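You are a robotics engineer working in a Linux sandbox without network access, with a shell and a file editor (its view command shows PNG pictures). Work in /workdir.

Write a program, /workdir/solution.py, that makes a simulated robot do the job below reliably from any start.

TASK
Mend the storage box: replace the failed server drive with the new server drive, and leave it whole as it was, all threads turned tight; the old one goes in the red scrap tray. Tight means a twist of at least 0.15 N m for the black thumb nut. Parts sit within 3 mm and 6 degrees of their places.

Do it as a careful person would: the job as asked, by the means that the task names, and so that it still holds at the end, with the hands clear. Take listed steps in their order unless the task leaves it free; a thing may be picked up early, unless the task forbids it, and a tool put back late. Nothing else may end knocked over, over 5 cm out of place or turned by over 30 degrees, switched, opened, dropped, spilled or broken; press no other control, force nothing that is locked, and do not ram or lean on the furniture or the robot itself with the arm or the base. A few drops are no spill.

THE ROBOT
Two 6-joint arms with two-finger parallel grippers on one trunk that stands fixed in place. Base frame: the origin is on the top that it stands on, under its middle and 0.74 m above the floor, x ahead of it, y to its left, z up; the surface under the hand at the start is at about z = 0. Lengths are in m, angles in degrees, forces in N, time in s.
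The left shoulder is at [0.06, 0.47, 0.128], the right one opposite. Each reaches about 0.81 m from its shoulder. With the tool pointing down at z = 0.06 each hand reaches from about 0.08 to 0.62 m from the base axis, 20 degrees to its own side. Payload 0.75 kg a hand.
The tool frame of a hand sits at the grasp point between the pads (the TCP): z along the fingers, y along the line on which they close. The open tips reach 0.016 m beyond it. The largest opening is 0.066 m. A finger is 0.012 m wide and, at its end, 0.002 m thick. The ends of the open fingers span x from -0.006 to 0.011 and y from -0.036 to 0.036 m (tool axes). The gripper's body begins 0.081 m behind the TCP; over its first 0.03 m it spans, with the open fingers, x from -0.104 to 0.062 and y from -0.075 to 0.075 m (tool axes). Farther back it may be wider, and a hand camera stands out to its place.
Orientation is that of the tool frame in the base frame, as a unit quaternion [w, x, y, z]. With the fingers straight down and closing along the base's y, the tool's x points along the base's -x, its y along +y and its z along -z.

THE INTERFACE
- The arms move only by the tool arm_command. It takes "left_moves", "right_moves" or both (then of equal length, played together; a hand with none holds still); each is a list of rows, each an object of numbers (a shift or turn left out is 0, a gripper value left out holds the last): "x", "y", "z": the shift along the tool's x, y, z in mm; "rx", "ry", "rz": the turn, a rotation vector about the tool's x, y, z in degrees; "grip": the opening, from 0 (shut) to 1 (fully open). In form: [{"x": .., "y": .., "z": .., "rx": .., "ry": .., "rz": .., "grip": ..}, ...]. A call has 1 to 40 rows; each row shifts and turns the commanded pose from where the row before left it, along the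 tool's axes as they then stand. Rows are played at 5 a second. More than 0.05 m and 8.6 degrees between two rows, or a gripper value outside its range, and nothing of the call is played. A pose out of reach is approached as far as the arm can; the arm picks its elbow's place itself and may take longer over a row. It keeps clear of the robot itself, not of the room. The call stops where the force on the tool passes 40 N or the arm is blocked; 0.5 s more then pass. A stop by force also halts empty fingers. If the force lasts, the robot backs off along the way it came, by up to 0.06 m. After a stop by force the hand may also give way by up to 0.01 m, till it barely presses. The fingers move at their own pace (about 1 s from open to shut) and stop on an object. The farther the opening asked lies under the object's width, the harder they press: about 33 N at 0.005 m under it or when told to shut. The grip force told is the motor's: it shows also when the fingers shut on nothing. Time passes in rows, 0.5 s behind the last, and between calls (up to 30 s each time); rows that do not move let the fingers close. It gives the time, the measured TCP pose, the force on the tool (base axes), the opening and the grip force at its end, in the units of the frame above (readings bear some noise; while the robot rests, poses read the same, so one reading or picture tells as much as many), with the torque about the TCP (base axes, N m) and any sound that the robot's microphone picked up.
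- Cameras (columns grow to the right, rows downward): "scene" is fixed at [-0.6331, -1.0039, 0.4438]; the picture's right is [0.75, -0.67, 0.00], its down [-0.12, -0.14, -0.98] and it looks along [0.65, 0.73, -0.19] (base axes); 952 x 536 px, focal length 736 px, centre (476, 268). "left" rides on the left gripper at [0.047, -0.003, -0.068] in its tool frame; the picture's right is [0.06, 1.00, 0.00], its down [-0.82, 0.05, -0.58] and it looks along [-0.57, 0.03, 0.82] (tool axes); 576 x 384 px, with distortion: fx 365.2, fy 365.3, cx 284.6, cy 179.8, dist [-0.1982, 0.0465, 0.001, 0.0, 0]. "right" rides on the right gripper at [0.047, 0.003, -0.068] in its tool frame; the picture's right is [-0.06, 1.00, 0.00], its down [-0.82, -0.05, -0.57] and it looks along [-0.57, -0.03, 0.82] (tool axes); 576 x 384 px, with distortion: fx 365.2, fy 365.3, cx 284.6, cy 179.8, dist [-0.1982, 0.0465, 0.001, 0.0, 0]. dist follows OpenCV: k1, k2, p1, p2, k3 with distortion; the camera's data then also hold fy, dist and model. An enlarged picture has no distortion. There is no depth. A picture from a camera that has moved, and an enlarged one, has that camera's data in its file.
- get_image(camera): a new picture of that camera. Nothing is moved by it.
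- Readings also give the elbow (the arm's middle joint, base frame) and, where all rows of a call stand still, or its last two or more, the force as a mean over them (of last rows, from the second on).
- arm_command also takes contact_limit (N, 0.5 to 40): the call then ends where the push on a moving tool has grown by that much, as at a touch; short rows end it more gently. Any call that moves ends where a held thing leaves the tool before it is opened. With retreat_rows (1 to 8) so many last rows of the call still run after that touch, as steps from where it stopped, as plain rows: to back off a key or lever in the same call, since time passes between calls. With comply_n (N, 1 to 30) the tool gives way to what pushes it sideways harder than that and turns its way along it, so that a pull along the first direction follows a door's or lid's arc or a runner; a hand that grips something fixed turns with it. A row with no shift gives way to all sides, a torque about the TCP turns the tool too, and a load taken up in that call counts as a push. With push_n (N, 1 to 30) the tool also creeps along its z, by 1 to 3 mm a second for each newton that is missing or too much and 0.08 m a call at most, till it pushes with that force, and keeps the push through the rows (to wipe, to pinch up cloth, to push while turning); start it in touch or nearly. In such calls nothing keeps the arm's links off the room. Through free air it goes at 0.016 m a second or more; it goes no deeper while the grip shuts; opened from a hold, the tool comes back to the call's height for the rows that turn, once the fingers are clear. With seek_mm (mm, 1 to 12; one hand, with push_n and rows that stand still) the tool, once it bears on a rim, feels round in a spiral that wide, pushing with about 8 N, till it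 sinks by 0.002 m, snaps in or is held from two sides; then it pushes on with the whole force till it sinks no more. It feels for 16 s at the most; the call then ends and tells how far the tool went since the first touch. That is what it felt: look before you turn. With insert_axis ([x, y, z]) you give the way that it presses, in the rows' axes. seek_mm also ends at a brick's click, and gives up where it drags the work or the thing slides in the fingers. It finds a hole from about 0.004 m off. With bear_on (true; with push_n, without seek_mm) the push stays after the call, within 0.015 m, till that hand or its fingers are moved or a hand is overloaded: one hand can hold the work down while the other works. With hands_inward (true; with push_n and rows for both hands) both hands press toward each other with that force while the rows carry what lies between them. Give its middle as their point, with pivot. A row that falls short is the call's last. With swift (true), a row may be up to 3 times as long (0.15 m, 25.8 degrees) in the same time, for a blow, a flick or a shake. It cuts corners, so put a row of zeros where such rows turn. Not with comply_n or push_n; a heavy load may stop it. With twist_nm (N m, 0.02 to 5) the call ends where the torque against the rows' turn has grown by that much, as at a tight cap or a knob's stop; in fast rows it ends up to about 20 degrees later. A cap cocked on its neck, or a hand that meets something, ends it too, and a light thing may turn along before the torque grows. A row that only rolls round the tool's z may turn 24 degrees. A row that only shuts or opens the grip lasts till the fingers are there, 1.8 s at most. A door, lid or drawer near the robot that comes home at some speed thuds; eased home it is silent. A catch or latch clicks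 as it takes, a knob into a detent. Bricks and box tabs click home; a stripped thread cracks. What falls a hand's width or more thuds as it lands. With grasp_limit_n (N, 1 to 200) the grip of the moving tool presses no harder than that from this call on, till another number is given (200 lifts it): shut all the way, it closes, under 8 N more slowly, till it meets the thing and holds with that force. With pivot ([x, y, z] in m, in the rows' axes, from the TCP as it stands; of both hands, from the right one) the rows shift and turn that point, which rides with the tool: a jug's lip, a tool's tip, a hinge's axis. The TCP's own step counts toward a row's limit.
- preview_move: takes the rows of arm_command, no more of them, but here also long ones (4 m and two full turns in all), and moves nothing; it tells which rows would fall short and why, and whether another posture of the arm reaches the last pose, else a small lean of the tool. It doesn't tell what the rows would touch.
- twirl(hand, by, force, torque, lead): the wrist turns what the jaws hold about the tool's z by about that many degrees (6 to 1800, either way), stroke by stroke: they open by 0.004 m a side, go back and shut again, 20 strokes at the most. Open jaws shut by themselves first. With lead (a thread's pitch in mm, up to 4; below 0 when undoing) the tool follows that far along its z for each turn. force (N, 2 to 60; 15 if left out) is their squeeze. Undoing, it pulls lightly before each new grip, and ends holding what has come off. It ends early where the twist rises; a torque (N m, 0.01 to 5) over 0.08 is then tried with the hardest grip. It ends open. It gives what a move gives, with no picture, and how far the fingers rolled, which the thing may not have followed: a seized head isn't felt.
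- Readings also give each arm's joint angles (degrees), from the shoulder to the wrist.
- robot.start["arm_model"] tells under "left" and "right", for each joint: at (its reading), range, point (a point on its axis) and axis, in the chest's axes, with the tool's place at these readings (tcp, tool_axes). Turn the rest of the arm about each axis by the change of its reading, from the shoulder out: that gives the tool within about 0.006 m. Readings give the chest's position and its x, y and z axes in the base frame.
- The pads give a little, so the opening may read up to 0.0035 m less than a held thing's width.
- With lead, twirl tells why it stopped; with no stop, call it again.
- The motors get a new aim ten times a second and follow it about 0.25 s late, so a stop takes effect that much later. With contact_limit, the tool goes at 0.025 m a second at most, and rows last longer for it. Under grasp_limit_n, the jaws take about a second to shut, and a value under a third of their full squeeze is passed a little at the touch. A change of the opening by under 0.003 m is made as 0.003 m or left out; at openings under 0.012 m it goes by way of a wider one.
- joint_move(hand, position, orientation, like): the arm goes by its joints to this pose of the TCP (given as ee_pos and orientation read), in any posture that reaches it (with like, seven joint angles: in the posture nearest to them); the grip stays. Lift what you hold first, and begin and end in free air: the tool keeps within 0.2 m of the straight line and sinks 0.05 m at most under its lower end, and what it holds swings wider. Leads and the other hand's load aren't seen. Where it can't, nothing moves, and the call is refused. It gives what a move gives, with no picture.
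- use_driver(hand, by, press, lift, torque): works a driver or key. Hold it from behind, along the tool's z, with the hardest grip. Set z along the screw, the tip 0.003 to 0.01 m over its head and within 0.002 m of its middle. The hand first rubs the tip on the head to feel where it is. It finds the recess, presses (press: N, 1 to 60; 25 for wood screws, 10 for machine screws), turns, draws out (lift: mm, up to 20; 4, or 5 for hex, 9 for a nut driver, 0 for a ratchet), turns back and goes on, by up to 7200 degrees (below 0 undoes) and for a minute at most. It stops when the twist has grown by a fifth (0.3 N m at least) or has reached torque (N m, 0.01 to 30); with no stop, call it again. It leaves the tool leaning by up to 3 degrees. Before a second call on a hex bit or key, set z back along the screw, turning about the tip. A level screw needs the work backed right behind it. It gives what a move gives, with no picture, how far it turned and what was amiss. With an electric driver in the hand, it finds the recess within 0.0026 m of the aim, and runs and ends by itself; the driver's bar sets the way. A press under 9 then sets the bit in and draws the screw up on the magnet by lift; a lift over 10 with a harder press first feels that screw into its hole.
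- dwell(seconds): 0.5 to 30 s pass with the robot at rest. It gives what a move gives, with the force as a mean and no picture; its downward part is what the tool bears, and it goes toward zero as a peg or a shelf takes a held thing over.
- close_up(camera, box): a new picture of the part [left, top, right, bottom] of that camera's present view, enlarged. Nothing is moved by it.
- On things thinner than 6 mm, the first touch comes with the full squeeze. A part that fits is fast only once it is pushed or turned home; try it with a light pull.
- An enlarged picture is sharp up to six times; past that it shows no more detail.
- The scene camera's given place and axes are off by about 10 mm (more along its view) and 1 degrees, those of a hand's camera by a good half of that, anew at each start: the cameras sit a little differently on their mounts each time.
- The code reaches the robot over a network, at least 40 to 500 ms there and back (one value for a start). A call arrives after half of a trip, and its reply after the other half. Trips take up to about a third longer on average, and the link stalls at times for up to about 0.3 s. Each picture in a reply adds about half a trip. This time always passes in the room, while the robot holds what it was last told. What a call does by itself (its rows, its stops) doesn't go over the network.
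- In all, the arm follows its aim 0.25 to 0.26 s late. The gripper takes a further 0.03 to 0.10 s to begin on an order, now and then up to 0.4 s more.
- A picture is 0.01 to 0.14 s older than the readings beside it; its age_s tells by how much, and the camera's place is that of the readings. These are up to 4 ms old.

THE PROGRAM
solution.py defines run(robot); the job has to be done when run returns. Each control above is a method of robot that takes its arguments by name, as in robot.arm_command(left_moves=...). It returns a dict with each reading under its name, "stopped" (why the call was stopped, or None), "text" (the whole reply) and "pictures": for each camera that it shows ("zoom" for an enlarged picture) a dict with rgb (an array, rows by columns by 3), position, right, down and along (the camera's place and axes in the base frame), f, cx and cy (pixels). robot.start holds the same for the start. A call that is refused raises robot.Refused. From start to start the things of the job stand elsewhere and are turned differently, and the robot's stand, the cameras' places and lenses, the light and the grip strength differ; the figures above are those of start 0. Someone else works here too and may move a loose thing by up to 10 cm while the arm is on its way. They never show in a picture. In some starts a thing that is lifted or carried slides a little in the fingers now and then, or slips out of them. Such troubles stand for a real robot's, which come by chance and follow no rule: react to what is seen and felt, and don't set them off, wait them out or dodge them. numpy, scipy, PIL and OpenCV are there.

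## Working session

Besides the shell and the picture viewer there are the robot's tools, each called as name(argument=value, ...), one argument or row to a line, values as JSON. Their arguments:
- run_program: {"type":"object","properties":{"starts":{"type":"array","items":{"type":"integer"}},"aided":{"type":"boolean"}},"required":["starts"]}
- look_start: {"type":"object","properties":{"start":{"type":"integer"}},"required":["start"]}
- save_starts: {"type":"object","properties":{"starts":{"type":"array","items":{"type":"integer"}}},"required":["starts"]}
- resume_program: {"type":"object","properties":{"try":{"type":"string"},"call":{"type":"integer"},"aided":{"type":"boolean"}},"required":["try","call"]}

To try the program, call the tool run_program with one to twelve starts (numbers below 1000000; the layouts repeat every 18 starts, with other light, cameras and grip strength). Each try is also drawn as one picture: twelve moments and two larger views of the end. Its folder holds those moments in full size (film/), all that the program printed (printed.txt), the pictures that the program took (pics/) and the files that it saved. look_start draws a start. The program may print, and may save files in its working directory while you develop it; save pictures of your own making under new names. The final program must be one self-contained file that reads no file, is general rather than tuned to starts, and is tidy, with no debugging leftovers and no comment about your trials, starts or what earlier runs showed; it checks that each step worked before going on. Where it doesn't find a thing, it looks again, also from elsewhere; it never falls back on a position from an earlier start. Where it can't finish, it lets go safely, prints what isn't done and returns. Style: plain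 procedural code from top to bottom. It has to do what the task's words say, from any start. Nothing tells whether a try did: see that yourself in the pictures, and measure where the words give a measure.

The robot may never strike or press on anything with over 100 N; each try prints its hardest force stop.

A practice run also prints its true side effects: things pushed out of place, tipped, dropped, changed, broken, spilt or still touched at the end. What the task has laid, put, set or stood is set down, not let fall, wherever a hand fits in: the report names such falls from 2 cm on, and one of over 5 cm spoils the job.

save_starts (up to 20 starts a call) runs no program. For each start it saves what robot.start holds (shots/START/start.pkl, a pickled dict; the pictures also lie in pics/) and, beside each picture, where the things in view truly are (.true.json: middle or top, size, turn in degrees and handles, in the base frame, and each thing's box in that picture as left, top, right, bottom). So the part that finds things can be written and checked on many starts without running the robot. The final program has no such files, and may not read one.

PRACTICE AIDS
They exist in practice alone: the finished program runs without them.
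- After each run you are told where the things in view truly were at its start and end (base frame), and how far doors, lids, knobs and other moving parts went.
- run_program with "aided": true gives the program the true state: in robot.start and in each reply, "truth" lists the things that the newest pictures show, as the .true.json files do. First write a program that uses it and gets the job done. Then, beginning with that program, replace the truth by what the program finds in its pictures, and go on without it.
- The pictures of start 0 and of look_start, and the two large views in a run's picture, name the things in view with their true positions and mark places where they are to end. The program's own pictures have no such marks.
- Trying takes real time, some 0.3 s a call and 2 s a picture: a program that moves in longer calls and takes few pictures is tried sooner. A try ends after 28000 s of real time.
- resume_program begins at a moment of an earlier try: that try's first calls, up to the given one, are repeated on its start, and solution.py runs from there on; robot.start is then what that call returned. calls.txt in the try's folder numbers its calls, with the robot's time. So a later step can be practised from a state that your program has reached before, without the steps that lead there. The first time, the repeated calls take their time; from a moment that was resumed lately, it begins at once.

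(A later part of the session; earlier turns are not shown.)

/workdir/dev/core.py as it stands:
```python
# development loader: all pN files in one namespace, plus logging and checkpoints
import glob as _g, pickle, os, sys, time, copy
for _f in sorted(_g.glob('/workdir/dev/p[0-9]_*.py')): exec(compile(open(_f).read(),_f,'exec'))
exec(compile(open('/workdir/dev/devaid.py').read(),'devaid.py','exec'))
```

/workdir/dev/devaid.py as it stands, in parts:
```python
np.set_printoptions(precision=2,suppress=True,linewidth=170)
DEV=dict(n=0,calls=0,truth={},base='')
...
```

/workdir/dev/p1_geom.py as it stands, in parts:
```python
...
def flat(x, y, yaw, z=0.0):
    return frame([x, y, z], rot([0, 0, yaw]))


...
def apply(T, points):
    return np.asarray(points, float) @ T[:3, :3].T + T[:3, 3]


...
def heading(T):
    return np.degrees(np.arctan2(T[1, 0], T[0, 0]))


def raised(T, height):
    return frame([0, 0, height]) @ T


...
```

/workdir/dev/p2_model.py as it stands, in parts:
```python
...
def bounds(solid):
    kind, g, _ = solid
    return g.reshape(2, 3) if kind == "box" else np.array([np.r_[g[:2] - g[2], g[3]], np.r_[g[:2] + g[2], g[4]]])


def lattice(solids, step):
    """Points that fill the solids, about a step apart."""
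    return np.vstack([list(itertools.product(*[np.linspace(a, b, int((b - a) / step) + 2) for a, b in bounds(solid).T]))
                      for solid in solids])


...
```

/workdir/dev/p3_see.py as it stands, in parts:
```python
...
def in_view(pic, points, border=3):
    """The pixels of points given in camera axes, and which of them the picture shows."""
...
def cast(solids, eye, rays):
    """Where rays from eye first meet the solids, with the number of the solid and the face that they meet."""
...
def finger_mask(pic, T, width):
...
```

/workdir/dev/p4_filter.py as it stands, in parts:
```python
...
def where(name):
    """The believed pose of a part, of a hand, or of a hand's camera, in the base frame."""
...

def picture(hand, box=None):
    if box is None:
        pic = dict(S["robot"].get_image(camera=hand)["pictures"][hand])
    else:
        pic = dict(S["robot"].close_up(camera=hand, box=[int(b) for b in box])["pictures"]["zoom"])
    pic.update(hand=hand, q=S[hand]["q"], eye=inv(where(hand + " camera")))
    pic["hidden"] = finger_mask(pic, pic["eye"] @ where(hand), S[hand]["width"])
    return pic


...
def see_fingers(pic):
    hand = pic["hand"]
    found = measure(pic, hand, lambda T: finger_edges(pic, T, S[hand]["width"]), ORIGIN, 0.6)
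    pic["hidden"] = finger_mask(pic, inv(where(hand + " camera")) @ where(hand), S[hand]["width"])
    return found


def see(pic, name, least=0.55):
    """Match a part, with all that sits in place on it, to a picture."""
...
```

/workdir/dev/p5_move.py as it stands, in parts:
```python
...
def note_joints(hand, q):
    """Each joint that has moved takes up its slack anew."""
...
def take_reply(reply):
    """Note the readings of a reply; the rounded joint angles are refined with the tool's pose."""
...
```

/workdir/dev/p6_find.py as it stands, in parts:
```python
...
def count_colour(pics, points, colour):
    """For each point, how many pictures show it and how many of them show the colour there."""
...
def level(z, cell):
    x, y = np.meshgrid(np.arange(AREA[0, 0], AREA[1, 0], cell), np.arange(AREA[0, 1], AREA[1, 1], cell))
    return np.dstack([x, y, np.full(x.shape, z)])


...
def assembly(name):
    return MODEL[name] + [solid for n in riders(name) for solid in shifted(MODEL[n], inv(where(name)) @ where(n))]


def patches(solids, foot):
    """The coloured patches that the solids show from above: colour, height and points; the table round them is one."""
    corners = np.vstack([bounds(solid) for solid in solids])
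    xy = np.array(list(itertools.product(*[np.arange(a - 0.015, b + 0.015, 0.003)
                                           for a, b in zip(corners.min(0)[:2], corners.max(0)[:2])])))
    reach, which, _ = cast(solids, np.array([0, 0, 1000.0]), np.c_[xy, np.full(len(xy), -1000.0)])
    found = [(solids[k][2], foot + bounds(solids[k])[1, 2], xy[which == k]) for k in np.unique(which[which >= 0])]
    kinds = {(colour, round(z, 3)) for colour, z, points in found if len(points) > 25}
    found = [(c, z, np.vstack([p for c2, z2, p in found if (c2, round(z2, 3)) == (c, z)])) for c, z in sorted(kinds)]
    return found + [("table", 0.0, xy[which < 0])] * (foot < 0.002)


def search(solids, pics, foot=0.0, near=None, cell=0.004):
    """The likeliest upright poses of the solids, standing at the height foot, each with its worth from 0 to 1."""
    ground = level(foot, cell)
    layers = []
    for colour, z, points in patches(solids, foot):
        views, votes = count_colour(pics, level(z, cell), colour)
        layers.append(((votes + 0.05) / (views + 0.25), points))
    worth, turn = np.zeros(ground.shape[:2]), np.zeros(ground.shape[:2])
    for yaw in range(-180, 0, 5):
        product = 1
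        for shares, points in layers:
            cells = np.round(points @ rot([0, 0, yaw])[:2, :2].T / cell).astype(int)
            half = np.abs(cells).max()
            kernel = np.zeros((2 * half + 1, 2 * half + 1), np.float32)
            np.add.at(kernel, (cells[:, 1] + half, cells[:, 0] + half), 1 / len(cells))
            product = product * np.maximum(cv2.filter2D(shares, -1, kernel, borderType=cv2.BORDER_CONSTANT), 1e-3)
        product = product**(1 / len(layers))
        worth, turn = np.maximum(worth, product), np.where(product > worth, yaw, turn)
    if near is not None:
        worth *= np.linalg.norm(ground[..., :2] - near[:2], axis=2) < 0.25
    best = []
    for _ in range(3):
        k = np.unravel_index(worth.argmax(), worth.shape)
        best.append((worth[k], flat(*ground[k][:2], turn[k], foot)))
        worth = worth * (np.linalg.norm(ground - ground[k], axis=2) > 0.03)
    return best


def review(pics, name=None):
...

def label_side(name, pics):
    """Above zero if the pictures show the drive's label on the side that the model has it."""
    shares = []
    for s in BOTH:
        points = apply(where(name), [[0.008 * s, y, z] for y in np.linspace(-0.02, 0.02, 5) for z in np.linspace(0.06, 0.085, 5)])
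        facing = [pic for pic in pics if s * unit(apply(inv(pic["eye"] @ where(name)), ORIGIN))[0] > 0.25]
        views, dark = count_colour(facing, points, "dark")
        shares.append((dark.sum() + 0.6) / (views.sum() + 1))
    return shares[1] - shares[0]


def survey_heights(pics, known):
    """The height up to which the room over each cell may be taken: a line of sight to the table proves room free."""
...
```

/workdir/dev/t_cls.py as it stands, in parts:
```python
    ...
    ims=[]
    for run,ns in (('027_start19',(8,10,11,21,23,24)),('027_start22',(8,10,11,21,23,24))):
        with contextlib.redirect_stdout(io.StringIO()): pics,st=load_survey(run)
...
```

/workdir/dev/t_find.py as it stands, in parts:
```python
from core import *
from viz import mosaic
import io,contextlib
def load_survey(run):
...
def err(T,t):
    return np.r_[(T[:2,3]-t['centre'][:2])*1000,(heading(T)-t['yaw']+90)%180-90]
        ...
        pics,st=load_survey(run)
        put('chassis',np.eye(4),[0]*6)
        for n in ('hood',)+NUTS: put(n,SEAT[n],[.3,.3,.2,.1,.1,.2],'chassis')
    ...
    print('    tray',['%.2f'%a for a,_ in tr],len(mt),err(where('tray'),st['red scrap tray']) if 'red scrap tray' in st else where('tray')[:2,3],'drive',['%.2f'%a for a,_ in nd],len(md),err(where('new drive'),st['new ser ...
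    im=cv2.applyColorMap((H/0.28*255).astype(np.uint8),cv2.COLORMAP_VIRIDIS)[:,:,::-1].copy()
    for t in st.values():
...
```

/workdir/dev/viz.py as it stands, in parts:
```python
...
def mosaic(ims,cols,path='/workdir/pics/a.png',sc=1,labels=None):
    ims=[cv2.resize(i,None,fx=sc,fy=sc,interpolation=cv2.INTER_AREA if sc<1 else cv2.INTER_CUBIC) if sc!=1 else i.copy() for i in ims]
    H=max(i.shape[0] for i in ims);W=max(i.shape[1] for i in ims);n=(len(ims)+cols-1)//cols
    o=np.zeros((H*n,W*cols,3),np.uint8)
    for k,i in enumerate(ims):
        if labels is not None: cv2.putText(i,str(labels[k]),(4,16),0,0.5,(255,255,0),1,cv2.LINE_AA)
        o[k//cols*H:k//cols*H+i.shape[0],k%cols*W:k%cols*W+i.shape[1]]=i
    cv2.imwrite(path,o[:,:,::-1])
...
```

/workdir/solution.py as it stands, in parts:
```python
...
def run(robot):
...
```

View /workdir/pics/a.png

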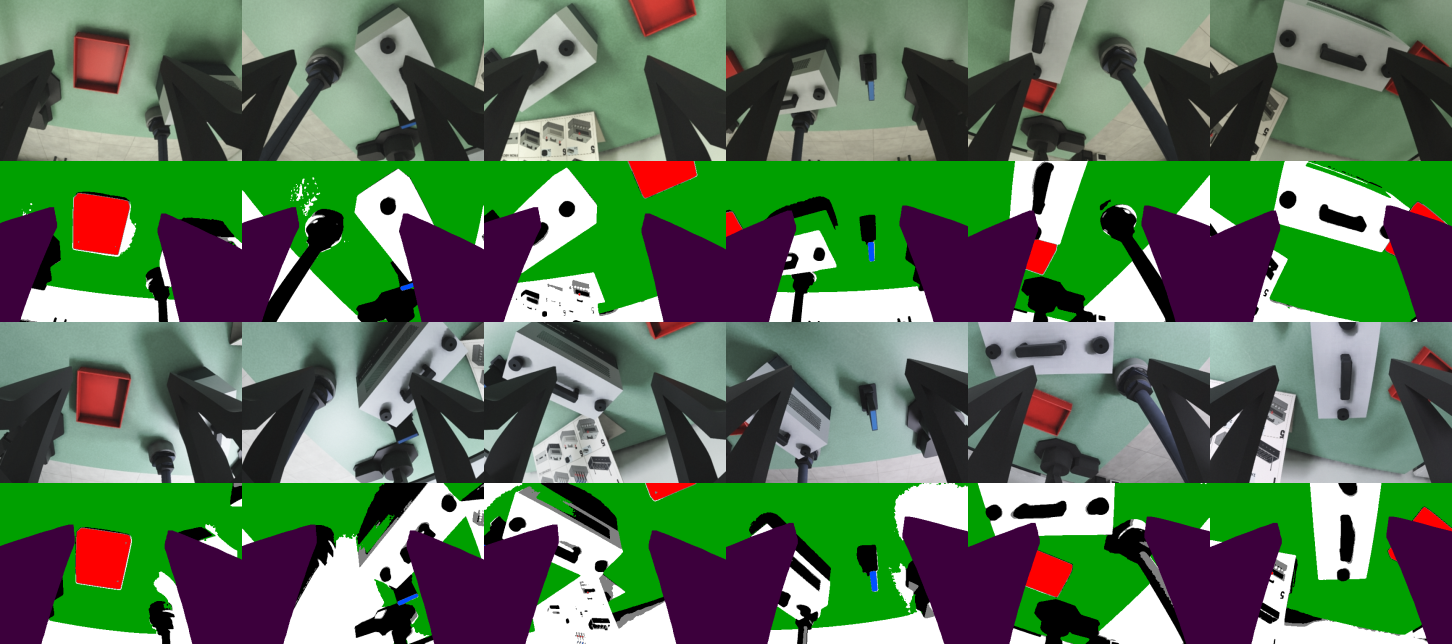

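```bash
cd /workdir/dev; python3 - <<'E'
s=open('p6_find.py').read()
a=s.index('def patches('); b=s.index('def label_side')
s=s[:a]+'''def patches(solids, foot):
    """What the solids show from above near the borders of their colours, as points by colour and height."""
    corners = np.vstack([bounds(solid) for solid in solids])
    x, y = np.meshgrid(*[np.arange(a - 0.015, b + 0.015, 0.002) for a, b in zip(corners.min(0)[:2], corners.max(0)[:2])])
    which = cast(solids, np.array([0, 0, 1000.0]), np.c_[x.ravel(), y.ravel(), np.full(x.size, -1000.0)])[1].reshape(x.shape)
    looks = [(solid[2], round(foot + bounds(solid)[1, 2], 3)) for solid in solids] + [("table", 0.0)]
    found = []
    for look in sorted(set(looks)):
        own = np.array([other == look for other in looks])[which]
        strange = np.array([other[0] != look[0] for other in looks], np.uint8)[which]
        use = own & (cv2.dilate(strange, np.ones((13, 13))) > 0) & (cv2.dilate(strange, np.ones((3, 3))) == 0)
        if use.sum() > 25 and (look[0] != "table" or foot < 0.01):
            found.append((*look, np.c_[x[use], y[use]]))
    return found


def search(solids, pics, foot, cell=0.004):
    """The likeliest upright poses of the solids, standing at the height foot, each with its worth from 0 to 1."""
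    layers = []
    for colour, z, points in patches(solids, foot):
        views, votes = count_colour(pics, level(z, cell), colour)
        share = np.minimum((votes * (2 if colour == "table" else 1.2) + 0.06) / (views + 0.2), 1)
        layers.append((np.log(np.maximum(share, 0.05)), points, len(points)**0.5))
    yaws, ground, worth = np.arange(-180, 0, 4), level(foot, cell), []
    for yaw in yaws:
        total = 0
        for evidence, points, weight in layers:
            cells = np.round(points @ rot([0, 0, yaw])[:2, :2].T / cell).astype(int)
            half = np.abs(cells).max()
            kernel = np.zeros((2 * half + 1, 2 * half + 1), np.float32)
            np.add.at(kernel, (cells[:, 1] + half, cells[:, 0] + half), weight / len(cells))
            total = total + cv2.filter2D(evidence, -1, kernel)
        worth.append(np.exp(total / sum(layer[2] for layer in layers)))
    worth, best = np.array(worth), []
    for _ in range(3):
        k, i, j = np.unravel_index(worth.argmax(), worth.shape)
        best.append((worth[k, i, j], flat(*ground[i, j, :2], yaws[k], foot)))
        alike = np.abs((yaws - yaws[k] + 90) % 180 - 90) < 30
        worth[alike[:, None, None] & (np.linalg.norm(ground - ground[i, j], axis=2) < 0.05)] = 0
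    return best


def review(pics, name=None):
    """Go through earlier pictures with what is known now; gives the number of the part's edge points that matched."""
    matched = 0
    for pic in pics:
        note_joints(pic["hand"], pic["q"])
        found = name and see(pic, name)
        matched += found["count"] if found else 0
        pic["eye"] = inv(where(pic["hand"] + " camera"))
    take_reply(S["reply"])
    return matched


def shown(pic, name):
    """The share of a part that lies in a picture."""
    return in_view(pic, apply(pic["eye"] @ where(name), lattice(assembly(name), 0.02)))[1].mean()


def identify(name, pics, foot):
    """Enter a part at the pose, out of those that its colours suggest, at which its edges match best."""
    before, best = (S["x"], S["P"]), (0, None)
    for worth, pose in search(assembly(name), pics, foot):
        if worth > 0.35:
            S["x"], S["P"] = before[0].copy(), before[1].copy()
            put(name, pose, [6, 6, 0.5, 0.2, 0.2, 4])
            matched = review(sorted(pics, key=lambda pic: -shown(pic, name)), name)
            best = max(best, (matched * worth, (S["x"], S["P"], pose)), key=lambda entry: entry[0])
    S["x"], S["P"] = best[1][:2] if best[1] else before
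    if best[1]:
        S["parts"][name]["pose"] = best[1][2]
    review(pics)
    return best[0]


'''+s[b:]
open('p6_find.py','w').write(s)
s=open('t_find.py').read()
a=s.index("        put('chassis',np.eye(4)"); b=s.index("    im=cv2.applyColorMap")
s=s[:a]+'''        out=[]
        for n,foot,tn in (('tray',0,'red scrap tray'),('chassis',0,'storage box chassis'),('new drive',0.004,'new server drive')):
            put(n,flat(9,9,0),[0]*6)
            if n=='chassis':
                for m in ('hood',)+NUTS: put(m,SEAT[m],[.3,.3,.2,.1,.1,.2],'chassis')
            c=search(assembly(n),pics,foot); w=identify(n,pics,foot); t=st.get(tn)
            out.append('   %s %s %s worth %.0f err %s'%(n,['%.2f'%a for a,_ in c],err(c[0][1],t).round() if t else '',w,err(where(n),t).round(1) if t else where(n)[:2,3]))
        ls=label_side('new drive',pics)
        put('holder',raised(where('new drive'),-0.004),[0]*6)
        H=survey_heights(pics,{'chassis':0.04,'tray':0.02,'holder':0.03})
    open('/tmp/find_%s.txt'%run,'w').write(log.getvalue())
    print(run[-2:],'t %.0f'%(time.time()-t0),'label %.2f'%ls,'%.0f'%heading(where('new drive'))); print('\\n'.join(out))
'''+s[b:]
open('t_find.py','w').write(s)
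E
python3 t_find.py
```

```text
19 t 16 label -0.58 -56
   tray ['0.69', '0.60', '0.50'] [13. -7.  2.] worth 866 err [-3.1 -0.5  0.5]
   chassis ['0.76', '0.75', '0.71'] [-161.  792.   81.] worth 1644 err [-3.   1.8  0.2]
   new drive ['0.69', '0.69', '0.68'] [ 100. -505.  -30.] worth 0 err [ 100. -505.   34.]
21 t 16 label -0.44 -15
   tray ['0.77', '0.70', '0.68'] [-12. -11.   1.] worth 929 err [5.2 5.7 0.2]
   chassis ['0.71', '0.66', '0.66'] [9. 3. 2.] worth 1371 err [5.6 3.5 0.3]
   new drive ['0.41', '0.41', '0.41'] [308. 111.  -6.] worth 36 err [303.1  80.3  74.7]
22 t 16 label 0.98 -88
   tray ['0.72', '0.67', '0.67'] [-27.   1.  14.] worth 532 err [-7.  -7.8 -3.9]
   chassis ['0.76', '0.70', '0.70'] [-368.  349.  -20.] worth 0 err [-288.  309.  -52.]
   new drive ['0.57', '0.57', '0.52'] [-308.  851.   -2.] worth 499 err [ 1.5 -5.8  1.5]
23 t 17 label 0.57 -148
   tray ['0.71', '0.60', '0.57'] [14. 23.  0.] worth 948 err [ 1.9 -2.3  0.3]
   chassis ['0.78', '0.74', '0.74'] [-99. 761.  74.] worth 0 err [585. 545. -10.]
   new drive ['0.69', '0.69', '0.69'] [-60. 937. -90.] worth 0 err [-52. 933. -58.]
28 t 17 label -0.59 -136
   tray ['0.62', '0.58', '0.54'] [-13.   7.  -2.] worth 562 err [3.5 2.3 0.3]
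   chassis ['0.69', '0.67', '0.65'] [8. 1. 0.] worth 1548 err [1.4 1.9 0.5]
   new drive ['0.68', '0.68', '0.67'] [-258.  317.  -78.] worth 0 err [-258.  325.  -46.]
29 t 17 label -0.58 -180
   tray ['0.78', '0.64', '0.64'] [-7. -7.  6.] worth 931 err [-3.7  2.7  0.2]
   chassis ['0.78', '0.69', '0.66'] [-3.  0.  0.] worth 1800 err [-4.5 -0.  -0.1]
   new drive ['0.48', '0.39', '0.39'] [-248.  947.  -10.] worth 0 err [-256. -405.  -90.]
31 t 18 label -0.11 -180
   tray ['0.70', '0.60', '0.48'] [-7. 11. -6.] worth 756 err [ 1.3 -2.7 -1.1]
   chassis ['0.87', '0.73', '0.71'] [ 3. -4. -0.] worth 2250 err [ 0.2 -2.  -0.4]
   new drive ['0.39', '0.39', '0.39'] [ 206. -487.  -90.] worth 0 err [ 310. -487.  -90.]
33 t 17 label 0.57 -128
   tray ['0.78', '0.59', '0.54'] [1. 9. 2.] worth 931 err [7.1 0.5 0.2]
   chassis ['0.80', '0.75', '0.69'] [10. -2. -0.] worth 1858 err [ 4.1 -0.3 -0.1]
   new drive ['0.52', '0.51', '0.47'] [484. -21.  -6.] worth 0 err [488. -25. -38.]
38 t 16 label -0.22 -64
   tray ['0.79', '0.58', '0.50'] [-1. -3.  2.] worth 962 err [1.2 1.6 0.3]
   chassis ['0.89', '0.70', '0.69'] [3. 0. 2.] worth 2127 err [2.3 1.5 0.6]
   new drive ['0.55', '0.54', '0.47'] [ 530. -237.   -6.] worth 0 err [  14. -401.   26.]
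```

```bash
cd /workdir/dev; cat > t_ev.py <<'E'
from t_find import *
ims=[]
for run in ('027_start19','027_start22','027_start23'):
    with contextlib.redirect_stdout(io.StringIO()):
        pics,st=load_survey(run); put('tray',flat(9,9,0),[0]*6); identify('tray',pics,0)
    for c,z in (('table',0),('light',.151),('dark',.166),('dark',.18),('blue',.104)):
        v,t=count_colour(pics,level(z,0.004),c); im=np.dstack([(t/(v+0.5)*255)]*3); im[...,2]=np.where(v<2.5,120,im[...,2]); ims.append(im.astype(np.uint8))
mosaic(ims,8,sc=0.85)
E
python3 t_ev.py
```

```text
(no output)
```

View /workdir/pics/a.png

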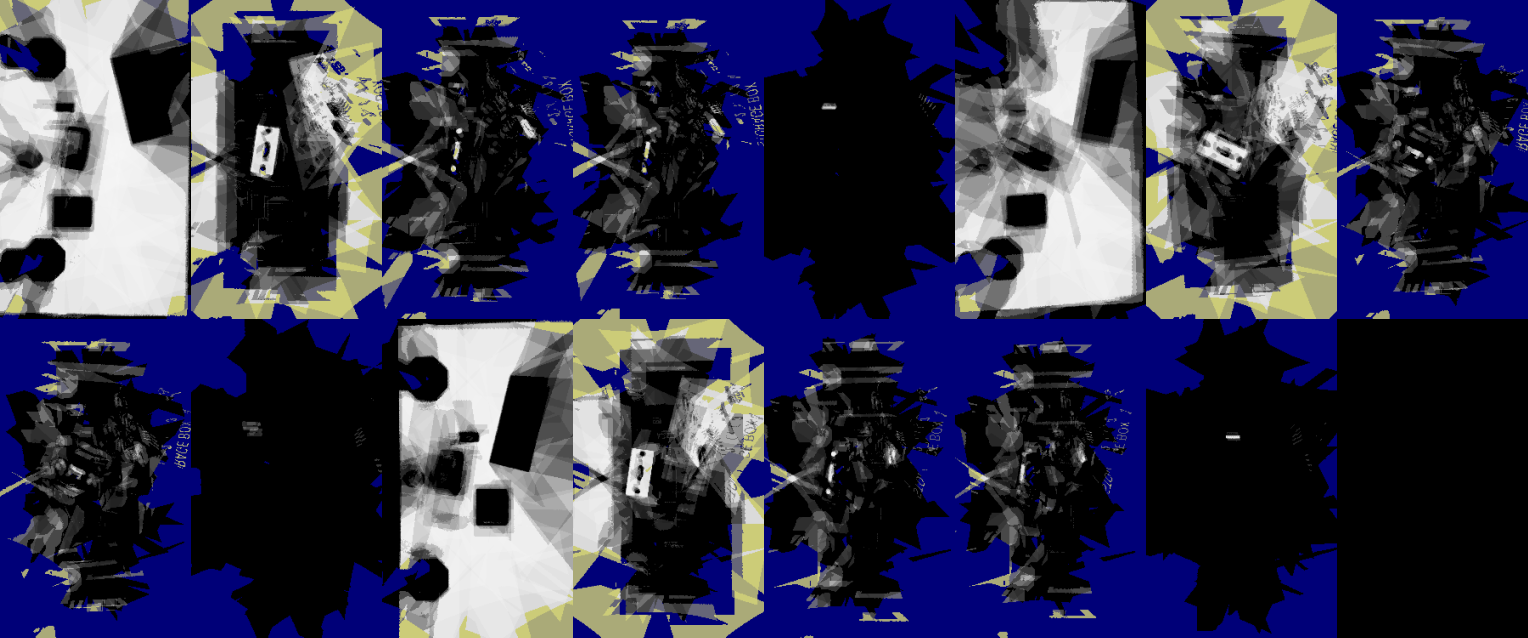

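```bash
cd /workdir/dev; python3 - <<'E'
s=open('p6_find.py').read()
a=s.index('def patches('); b=s.index("    worth, best = np.array(worth), []")
s=s[:a]+'''def patches(solids):
    """The coloured patches that solids show from above: colour, height, and points with weights for and against."""
    corners = np.vstack([bounds(solid) for solid in solids])
    x, y = np.meshgrid(*[np.arange(a - 0.016, b + 0.016, 0.002) for a, b in zip(corners.min(0)[:2], corners.max(0)[:2])])
    which = cast(solids, np.array([0, 0, 1000.0]), np.c_[x.ravel(), y.ravel(), np.full(x.size, -1000.0)])[1].reshape(x.shape)
    looks = [(solid[2], round(bounds(solid)[1, 2], 3)) for solid in solids]
    found = []
    for colour, z in sorted(set(looks)):
        own = np.array([look == (colour, z) for look in looks] + [False])[which]
        strange = np.array([look[0] != colour for look in looks] + [True])[which]
        inside, outside = [a & (cv2.dilate(b.astype(np.uint8), np.ones((15, 15))) > 0) for a, b in ((own, strange), (strange, own))]
        if outside.any() and cv2.erode(own.astype(np.uint8), np.ones((2, 2))).sum() > 60:
            use = inside | outside
            found.append((colour, z, np.c_[x[use], y[use]], (inside / inside.sum() - outside / outside.sum())[use]))
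    return found


def search(solids, pics, foot, cell=0.004):
    """The likeliest upright poses of the solids, standing at the height foot, each with its worth from 0 to 1."""
    layers = []
    for colour, z, points, weights in patches(solids):
        views, votes = count_colour(pics, level(foot + z, cell), colour)
        layers.append((votes / (views + min(2, len(pics) / 8)), points, weights))
    yaws, ground, worth = np.arange(-180, 0, 4), level(foot, cell), []
    for yaw in yaws:
        product = 1
        for shares, points, weights in layers:
            cells = np.round(points @ rot([0, 0, yaw])[:2, :2].T / cell).astype(int)
            half = np.abs(cells).max()
            kernel = np.zeros((2 * half + 1, 2 * half + 1), np.float32)
            np.add.at(kernel, (cells[:, 1] + half, cells[:, 0] + half), weights)
            product = product * np.maximum(cv2.filter2D(shares, -1, kernel), 0.02)
        worth.append(product**(1 / len(layers)))
'''+s[b:]
s=s.replace("if worth > 0.35:","if worth > 0.1:")
open('p6_find.py','w').write(s)
E
python3 - <<'E'
import sys; sys.path.insert(0,'/workdir/dev')
from core import *
for n in MODEL: print(n,[(c,z,len(p)) for c,z,p,w in patches(MODEL[n])])
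E
python3 t_find.py
```

```text
chassis [('dark', np.float64(0.005), 3886), ('dark', np.float64(0.068), 2941)]
hood [('dark', np.float64(0.112), 1071), ('light', np.float64(0.083), 5663)]
bridge [('dark', np.float64(0.018), 2535), ('light', np.float64(0.003), 4121), ('light', np.float64(0.018), 986)]
bar [('orange', np.float64(0.014), 3105)]
tray [('red', np.float64(0.004), 2416), ('red', np.float64(0.035), 3300)]
holder [('dark', np.float64(0.004), 1872), ('dark', np.float64(0.03), 512)]
old drive [('red', np.float64(0.1), 920)]
drive 1 [('blue', np.float64(0.1), 920)]
drive 2 [('blue', np.float64(0.1), 920)]
drive 3 [('blue', np.float64(0.1), 920)]
drive 4 [('blue', np.float64(0.1), 920)]
new drive [('blue', np.float64(0.1), 920)]
left nut [('dark', np.float64(0.015), 613)]
right nut [('dark', np.float64(0.015), 613)]
19 t 17 label 0.67 -90
   tray ['0.28', '0.25', '0.17'] [ 13. -11.   2.] worth 355 err [-3.1 -0.6  0.5]
   chassis ['0.45', '0.19', '0.15'] [-1.  0.  1.] worth 976 err [-3.   1.8  0.2]
   new drive ['0.57', '0.21', '0.18'] [ 0.  3. -2.] worth 550 err [-0.2  3.9  0.2]
21 t 17 label 0.93 -90
   tray ['0.21', '0.17', '0.16'] [-24. -11.  -3.] worth 253 err [4.6 5.2 0.1]
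   chassis ['0.37', '0.18', '0.17'] [5. 3. 2.] worth 727 err [5.3 3.5 0.3]
   new drive ['0.58', '0.23', '0.20'] [ 8.  3. -2.] worth 441 err [7.9 2.  0.4]
22 t 16 label 0.96 -87
   tray ['0.19', '0.18', '0.16'] [-19.  -3. -90.] worth 87 err [-34.   12.5   4.1]
   chassis ['0.26', '0.12', '0.11'] [-16.   9.   4.] worth 328 err [-16.8   8.1   2.9]
   new drive ['0.49', '0.21', '0.19'] [-4.  3.  2.] worth 409 err [-2.1  3.6  2.7]
23 t 17 label 0.97 -91
   tray ['0.26', '0.18', '0.17'] [14. 11.  0.] worth 346 err [ 2.  -2.9  0.3]
   chassis ['0.45', '0.20', '0.18'] [ 1. -3.  2.] worth 1035 err [-1.1 -1.4  0.1]
   new drive ['0.63', '0.22', '0.20'] [-4. -3. -2.] worth 645 err [-2.6 -0.8 -1. ]
28 t 17 label 0.90 -90
   tray ['0.19', '0.16', '0.14'] [-13.  11.  -6.] worth 171 err [3.4 2.4 0.3]
   chassis ['0.48', '0.21', '0.19'] [4. 1. 0.] worth 1069 err [1.3 1.7 0.5]
   new drive ['0.54', '0.24', '0.23'] [ 2.  1. -2.] worth 353 err [ 1.8  1.6 -0.3]
29 t 15 label 0.51 -90
   tray ['0.18', '0.16', '0.14'] [ -7. -11.   2.] worth 218 err [-3.7  2.5  0.2]
   chassis ['0.46', '0.18', '0.15'] [-3.  0.  0.] worth 1058 err [-4.5 -0.1 -0.1]
   new drive ['0.52', '0.25', '0.20'] [-4. -1.  2.] worth 141 err [-4.3 -0.8 -0. ]
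31 t 15 label 0.63 -91
   tray ['0.22', '0.18', '0.16'] [-15.  15.   2.] worth 242 err [ 1.  -2.9 -1.1]
   chassis ['0.47', '0.19', '0.17'] [-1. -4. -0.] worth 1217 err [ 0.2 -2.1 -0.4]
   new drive ['0.61', '0.23', '0.22'] [-2. -3. -2.] worth 609 err [-0.4 -1.5 -0.8]
33 t 14 label 0.78 -91
   tray ['0.29', '0.20', '0.16'] [ 1. 13.  2.] worth 341 err [7.3 0.9 0.2]
   chassis ['0.44', '0.18', '0.15'] [ 6. -2. -0.] worth 1035 err [ 4.1 -0.2 -0.1]
   new drive ['0.62', '0.22', '0.21'] [ 4. -1. -2.] worth 392 err [ 1.9  2.3 -1.1]
38 t 15 label 0.81 -90
   tray ['0.31', '0.24', '0.18'] [-5. -3. -2.] worth 377 err [1.1 1.5 0.3]
   chassis ['0.49', '0.21', '0.18'] [3. 0. 2.] worth 1156 err [2.3 1.5 0.6]
   new drive ['0.54', '0.25', '0.24'] [ 2.  3. -2.] worth 446 err [ 3.5  2.  -0.4]
```

```bash
cd /workdir/dev; sed -i 's/precision=2,suppress=True/precision=1,suppress=True/' devaid.py; grep -v "no edges" /tmp/find_027_start22.txt | cut -c1-120 | head -64; grep -n set_print *.py
```

```text
   pic 1 left left score 0.60 n 94 [-2.8103  1.1018  8.2652  0.2161 -0.1945  0.1761] 
   pic 13 left left score 0.85 n 133 [ 0.1599  0.1965 -0.411   0.3563  0.2067  0.2324] 
   pic 14 right right score 0.72 n 110 [ 7.9405  2.91   -2.9019 -0.0253  0.4568 -0.1226] 
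   pic 26 right right score 0.88 n 137 [ 0.1531 -0.0894 -0.5183 -0.4589  0.0119 -0.2999] 
   pic 12 left tray score 0.54 n 87 [ -1.2784 -35.924    6.634   -3.7439  -0.9087   1.2828] REJECTED
   pic 8 left tray score 0.71 n 98 [ 2.6074 -1.8513 -3.2153  0.6962 -0.6733  2.3938] 
   pic 1 left tray score 0.18 n 28 [12.5736  0.0463 -1.5675 -0.9877  0.0464 -0.6359] REJECTED
   pic 5 left tray score 0.60 n 78 [-3.455  -8.0768  2.0546 -0.9312  0.0877 -0.473 ] 
   pic 23 right tray score 0.54 n 53 [  4.8816  21.4466 -10.1886   1.9431  -2.0948  -2.8948] REJECTED
   pic 2 left tray score 0.35 n 36 [10.5912  7.942   0.5082  0.5252 -0.3257 -0.2368] REJECTED
   pic 9 left tray score 0.33 n 37 [-1.6972 -4.504   0.1193 -0.5687  0.1536 -0.2819] REJECTED
   pic 20 right tray score 0.60 n 60 [-21.1536  -3.7936  -5.5799   0.7053  -2.1041  -2.3791] 
   pic 7 left tray score 0.61 n 41 [-1.7011  0.7238 -0.6892  0.2398 -0.0308  0.2719] 
   pic 24 right tray score 1.00 n 41 [ 20.8331 -18.8629  -7.1089  -1.3008  -0.6581  -0.218 ] 
   pic 11 left tray score 0.43 n 30 [ 2.1746  0.1496 -2.2679  0.0056 -0.3972 -0.0754] REJECTED
   pic 4 left tray score 0.19 n 9 [ 1.4042 -6.0584 -0.229  -0.8905  0.3826 -0.0027] REJECTED
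   pic 8 left tray score 0.70 n 119 [ 28.2506 -15.7696   7.2961   1.4686  -2.6863   0.7232] 
   pic 12 left tray score 0.27 n 45 [-23.7452  -4.6417   0.7244   0.2852   1.7498  -0.3214] REJECTED
   pic 1 left tray score 0.31 n 43 [-0.2578 10.3342 -0.9725 -0.3886 -0.3743  0.4606] REJECTED
   pic 5 left tray score 0.69 n 100 [-7.3757  6.154   0.7978  0.4656  1.7119 -0.7357] 
   pic 23 right tray score 0.90 n 83 [ 18.7487  32.6367 -12.2662   0.1126  -1.5712  -1.0046] 
   pic 9 left tray score 0.35 n 45 [-14.4169  14.2148   2.0564   2.0363   2.1135  -0.3261] REJECTED
   pic 20 right tray score 0.68 n 61 [-9.2856 -0.7175 16.2286 -1.737   0.8952  0.5518] 
   pic 2 left tray score 0.38 n 41 [-0.3319 11.1666 -3.961   0.3928 -0.0101  0.7462] REJECTED
   pic 11 left tray score 0.09 n 4 [-13.0584   5.4959   1.1961   0.7052   1.5965   0.2777] REJECTED
   pic 4 left tray score 0.11 n 5 [-0.8495  0.0063 -0.0892  0.0297  0.1167 -0.0123] REJECTED
   pic 24 right tray score 0.96 n 59 [ 2.6673  0.716  -3.3633 -0.101  -0.4166 -0.027 ] 
   pic 7 left tray score 0.78 n 46 [ 2.8727 -0.3828  0.3964 -0.2151 -0.4213  0.3773] 
   pic 13 left tray score 0.05 n 1 [-0.0061  0.3682  0.1453  0.0152 -0.027   0.0203] REJECTED
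   pic 8 left tray score 0.27 n 44 [-25.3559  -9.5447   6.0018  -1.4993   1.1755 -10.2833] REJECTED
   pic 12 left tray score 0.52 n 87 [-47.3548 -12.0502  10.8815  -2.2704   5.7156 -32.0976] REJECTED
   pic 9 left tray score 0.65 n 82 [-47.2493   3.4214   5.3882  -0.9621   5.5085 -31.9003] 
   pic 1 left tray score 0.23 n 42 [-27.0367 -55.4766  -0.9522  -0.2242   0.0864  -0.3204] REJECTED
   pic 5 left tray score 0.70 n 112 [ 36.9094  25.8201 -11.6971   4.0781  -0.0935  -0.7254] 
   pic 20 right tray score 0.69 n 61 [-2.3376  7.3335  5.3842 -2.1379  0.3555 -1.4943] 
   pic 2 left tray score 0.29 n 24 [-8.0261  0.5979 -2.5663  0.129   1.0142 -0.0197] REJECTED
   pic 23 right tray score 0.89 n 82 [ 0.9179  5.7095 -1.6612 -0.3662 -0.284   0.4325] 
   pic 7 left tray score 0.66 n 39 [12.31    9.937  -2.6286  0.9911 -0.5811  0.2933] 
   pic 24 right tray score 0.96 n 58 [ 2.7938  0.8322 -2.739   0.1152 -0.4454  0.1651] 
   pic 11 left tray score 0.83 n 43 [-0.9916  2.6893  1.1849  0.417   0.2242  0.0183] 
   pic 13 left tray score 0.00 n 0 [ 0.0378 -0.3457 -0.1858 -0.0245  0.0143 -0.0171] REJECTED
   pic 4 left tray score 0.09 n 4 [-1.55    1.562  -0.9139  0.2202  0.2045  0.0535] REJECTED
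   pic 10 left chassis score 0.22 n 84 [ 8.4312 17.6888  5.7918  0.5644  0.3092  0.4117] REJECTED
   pic 11 left chassis score 0.24 n 67 [ 3.0931 19.2005  3.9897  0.6919 -0.2626  0.3236] REJECTED
   pic 24 right chassis score 0.92 n 241 [-4.1474 -0.6038 -2.5872 -0.2437 -0.3153 -0.1106] 
   pic 23 right chassis score 0.88 n 232 [-0.2876 -0.9077  0.006  -0.3533  0.1132  0.0557] 
   pic 21 right chassis score 0.84 n 214 [ 4.1372  3.1503  1.3513 -0.9638  0.466   0.1892] 
   pic 20 right chassis score 0.94 n 204 [-0.6757  0.5624 -0.8195 -0.3664  0.0554 -0.0458] 
   pic 14 right chassis score 0.87 n 134 [ 0.1922 -0.3707 -0.8021  0.0741  0.1838  0.0215] 
   pic 25 right chassis score 1.00 n 78 [ 0.7299  0.6001 -0.0094  0.0736 -0.0504 -0.0624] 
   pic 22 right chassis score 0.87 n 94 [ 0.3401 -0.3565  0.0801 -0.0478 -0.0509  0.0132] 
   pic 9 left chassis score 0.30 n 32 [ 5.8052  1.2651  3.4215  0.3313 -0.6498 -0.3988] REJECTED
   pic 7 left chassis score 0.44 n 49 [-15.0887   2.2632  -9.9861  -1.1976   0.3339   1.0217] REJECTED
   pic 1 left chassis score 0.45 n 17 [-19.3306  20.358    0.8462   0.3253  -0.1021   1.832 ] REJECTED
   pic 15 right chassis score 0.96 n 47 [ 0.3651 -0.0237 -0.6616 -0.0107 -0.0599  0.0062] 
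   pic 8 left chassis score 0.54 n 35 [-13.0083   2.3983  -9.6483  -1.2159   0.3129   1.1123] REJECTED
   pic 12 left chassis score 0.27 n 19 [ 3.54   -5.4663 -3.3175 -0.6691 -0.1364  0.1218] REJECTED
   pic 24 right chassis score 0.27 n 118 [-6.7047 -1.1043 -2.1525 -0.0929 -0.296  -0.0966] REJECTED
   pic 11 left chassis score 0.85 n 298 [ 21.3585  -8.0441 -21.6754  -4.7355  -1.5988  -0.2637] 
   pic 10 left chassis score 0.84 n 293 [ 1.7774 -0.64    0.3592 -0.4952 -0.725  -0.486 ] 
   pic 23 right chassis score 0.19 n 54 [-9.2302 -0.828   3.0656  0.0352  0.6538 -0.0678] REJECTED
   pic 20 right chassis score 0.42 n 107 [ 9.9984  3.6909 -0.2236 -0.8602 -0.0744  0.5416] REJECTED
   pic 21 right chassis score 0.37 n 93 [ 9.361   1.6464 -0.1247 -1.0951 -0.1212  0.6169] REJECTED
   pic 7 left chassis score 0.86 n 118 [11.9709  6.323   4.0393  0.0641 -0.9973 -0.4744] 
devaid.py:1:np.set_printoptions(precision=1,suppress=True,linewidth=170)
kin.py:3:np.set_printoptions(precision=4,suppress=True,linewidth=170)
```

```bash
cd /workdir/dev; python3 - <<'E'
s=open('p6_find.py').read()
s=s.replace('''def review(pics, name=None):''','''def review(pics, name=None, least=0.7):''').replace("found = name and see(pic, name)","found = name and see(pic, name, least)")
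open('p6_find.py','w').write(s)
s=open('t_find.py').read()
s=s.replace("(('tray',0,'red scrap tray'),('chassis',0,'storage box chassis'),","(('chassis',0,'storage box chassis'),('tray',0,'red scrap tray'),")
s=s.replace("from viz import mosaic","from viz import mosaic\nnp.set_printoptions(precision=1)")
s=s.replace("p['w'])\n    review","p['w'])|cv2.erode((p['rgb'].min(2)>248).astype(np.uint8),np.ones((5,5)))\n    review")
open('t_find.py','w').write(s)
s=open('p4_filter.py').read()
s=s.replace('''    pic["hidden"] = finger_mask(pic, pic["eye"] @ where(hand), S[hand]["width"])
    return pic
''','''    mask_picture(pic)
    return pic
''')
s=s.replace('''def picture(hand''','''def mask_picture(pic):
    """Mark what the fingers hide and what glare has wiped out."""
    hand = pic["hand"]
    glare = cv2.erode((pic["rgb"].min(2) > 248).astype(np.uint8), np.ones((5, 5)))
    pic["hidden"] = glare | finger_mask(pic, inv(where(hand + " camera")) @ where(hand), S[hand]["width"])


def picture(hand''')
s=s.replace('''    pic["hidden"] = finger_mask(pic, inv(where(hand + " camera")) @ where(hand), S[hand]["width"])
    return found''','''    mask_picture(pic)
    return found''')
open('p4_filter.py','w').write(s)
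E
python3 t_find.py;  grep -v "no edges" /tmp/find_027_start22.txt | cut -c1-120 | awk '{print $2,$3,$4,$5,$6,$7,$8,$9,$NF}' | head -70 | paste - - -
```

```text
19 t 15 label 0.67 -91
   chassis ['0.35', '0.16', '0.13'] [11. -8.  5.] worth 713 err [-2.9  3.1  0.2]
   tray ['0.42', '0.26', '0.18'] [-3.  1.  2.] worth 528 err [-4.5  0.2  0.5]
   new drive ['0.52', '0.22', '0.21'] [0. 3. 2.] worth 362 err [-0.4  3.2 -0.5]
21 t 14 label 0.92 -90
   chassis ['0.15', '0.11', '0.10'] [-19.   7.   2.] worth 288 err [ 2.3  3.1 -0.2]
   tray ['0.41', '0.25', '0.20'] [4. 1. 1.] worth 498 err [4.8 5.3 0. ]
   new drive ['0.58', '0.22', '0.19'] [8. 3. 2.] worth 462 err [8.6 2.7 0.5]
22 t 14 label 0.96 -90
   chassis ['0.26', '0.14', '0.14'] [ -4. -11.   0.] worth 589 err [ 7.1 -0.5 -0.3]
   tray ['0.37', '0.24', '0.19'] [ 9.  1. -2.] worth 406 err [ 8.3  1.7 -0. ]
   new drive ['0.61', '0.24', '0.24'] [ 8. -1.  2.] worth 424 err [ 8.  -0.8  0.1]
23 t 15 label 0.97 -91
   chassis ['0.21', '0.11', '0.11'] [ 5.  9. -2.] worth 485 err [-1.7 -0.4  0.2]
   tray ['0.43', '0.27', '0.19'] [-2. -1.  0.] worth 584 err [ 0.9 -3.1  0.3]
   new drive ['0.62', '0.20', '0.18'] [ 0. -3. -2.] worth 579 err [-1.1 -0.7 -1.2]
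28 t 14 label 0.91 -90
   chassis ['0.24', '0.12', '0.11'] [ 4. -7.  0.] worth 521 err [1.3 1.4 0.5]
   tray ['0.34', '0.22', '0.17'] [3. 3. 2.] worth 338 err [2.2 2.1 0.1]
   new drive ['0.54', '0.25', '0.23'] [ 2.  1. -2.] worth 300 err [ 2.2  1.6 -0.2]
29 t 14 label 0.51 -90
   chassis ['0.23', '0.13', '0.12'] [ 1. 12.  0.] worth 539 err [-5.2  0.2  0.1]
   tray ['0.39', '0.23', '0.19'] [-3.  1. -2.] worth 460 err [-4.5  2.3  0.1]
   new drive ['0.51', '0.27', '0.20'] [-4. -1.  2.] worth 101 err [-4.3  0.4  0.2]
31 t 14 label 0.66 -91
   chassis ['0.34', '0.16', '0.14'] [-9.  8. -0.] worth 868 err [ 0.2 -1.5 -0.3]
   tray ['0.37', '0.22', '0.17'] [ 1. -1. -2.] worth 413 err [ 1.8 -2.2 -1. ]
   new drive ['0.61', '0.23', '0.23'] [-2. -3. -2.] worth 604 err [-0.3 -1.4 -0.8]
33 t 14 label 0.90 -92
   chassis ['0.24', '0.13', '0.13'] [10. -2.  4.] worth 569 err [ 3.2  0.6 -0. ]
   tray ['0.38', '0.24', '0.19'] [5. 1. 2.] worth 448 err [ 6.1 -0.5 -0.1]
   new drive ['0.62', '0.23', '0.21'] [ 4. -1. -2.] worth 314 err [ 2.1  1.7 -1.9]
38 t 15 label 0.81 -90
   chassis ['0.39', '0.18', '0.17'] [ 7. -8.  2.] worth 915 err [1.9 2.  0.7]
   tray ['0.41', '0.24', '0.19'] [3. 1. 2.] worth 488 err [1.4 2.2 0.4]
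   new drive ['0.55', '0.25', '0.23'] [ 2.  3. -2.] worth 452 err [ 3.8  1.9 -0.4]
1 left left score 0.60 n 94 [-2.8 0.2]	13 left left score 0.85 n 133 [ 0.2]	14 right right score 0.72 n 110 [ -0.1]
26 right right score 0.88 n 137 [ -0.3]	10 left chassis score 0.86 n 301 [ 1.7]	11 left chassis score 0.86 n 297 [-4.2 0.1]
24 right chassis score 0.92 n 241 [ 1.6]	23 right chassis score 0.88 n 235 [-0.5 0.1]	21 right chassis score 0.80 n 205 [-3.2 0.1]
20 right chassis score 0.93 n 202 [-1. -0.1]	14 right chassis score 0.87 n 133 [-0.4 ]	7 left chassis score 0.90 n 119 [ ]
25 right chassis score 1.00 n 78 [ ]	22 right chassis score 0.87 n 94 [ ]	8 left chassis score 0.78 n 52 [ ]
1 left chassis score 0.82 n 27 [-0.7 0.1]	15 right chassis score 0.94 n 46 [-0.7 -0.1]	12 left chassis score 0.86 n 128 [ ]
9 left chassis score 0.92 n 79 [ -0.1]	21 right chassis score 0.35 n 105 [ REJECTED	10 left chassis score 0.25 n 93 [-28.5 REJECTED
14 right chassis score 0.65 n 71 [-99.6 REJECTED	11 left chassis score 0.26 n 35 [16.2 REJECTED	22 right chassis score 0.21 n 36 [-32.8 REJECTED
23 right chassis score 0.21 n 54 [13.2 REJECTED	24 right chassis score 0.46 n 68 [20.5 REJECTED	9 left chassis score 0.08 n 20 [ REJECTED
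25 right chassis score 0.11 n 17 [ REJECTED	1 left chassis score 0.94 n 29 [-38.3 9.7]	20 right chassis score 0.71 n 35 [ -3.7]
8 left chassis score 0.49 n 19 [-0.3 REJECTED	7 left chassis score 0.34 n 21 [26.8 REJECTED	18 right chassis score 0.42 n 57 [77.5 REJECTED
17 right chassis score 0.21 n 68 [ REJECTED	16 right chassis score 0.06 n 13 [-4.1 REJECTED	25 right chassis score 0.52 n 32 [56. REJECTED
26 right chassis score 0.11 n 17 [-51.2 REJECTED	14 right chassis score 0.20 n 19 [ REJECTED	8 left tray score 0.92 n 164 [-0.8 1.9]
12 left tray score 0.95 n 153 [ ]	5 left tray score 0.91 n 134 [-0.6 -0.2]	9 left tray score 0.97 n 118 [-0.4 ]
1 left tray score 0.84 n 101 [ 0.1]	20 right tray score 0.89 n 49 [ ]	23 right tray score 0.92 n 85 [-0.5 0.1]
2 left tray score 0.77 n 67 [ -0.1]	7 left tray score 0.81 n 52 [-0.5 0.1]	24 right tray score 0.94 n 59 [-0.4 0.1]
13 left tray score 0.96 n 45 [-0.5 0.2]	11 left tray score 0.98 n 53 [-0.4 ]	4 left tray score 0.82 n 19 [-0.4 -0.1]
12 left tray score 0.56 n 85 [31.6 REJECTED	8 left tray score 0.59 n 82 [ REJECTED	20 right tray score 0.88 n 55 [ 0.4]
5 left tray score 0.68 n 78 [-1.9 REJECTED	1 left tray score 0.54 n 71 [ REJECTED	9 left tray score 0.53 n 59 [ REJECTED
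23 right tray score 0.23 n 19 [-0.4 REJECTED	2 left tray score 0.65 n 51 [23. REJECTED	7 left tray score 0.69 n 47 [ REJECTED
13 left tray score 0.97 n 45 [-4. -0.3]	11 left tray score 0.34 n 24 [-1.3 REJECTED	24 right tray score 0.12 n 8 [ REJECTED
12 left tray score 0.35 n 60 [ REJECTED	8 left tray score 0.92 n 165 [ ]	9 left tray score 0.97 n 117 [-0.7 -0.1]
5 left tray score 0.91 n 134 [-0.3 -0.2]	1 left tray score 0.85 n 103 [ 0.1]	23 right tray score 0.89 n 82 [ 0.1]
20 right tray score 0.88 n 49 [ ]		
```

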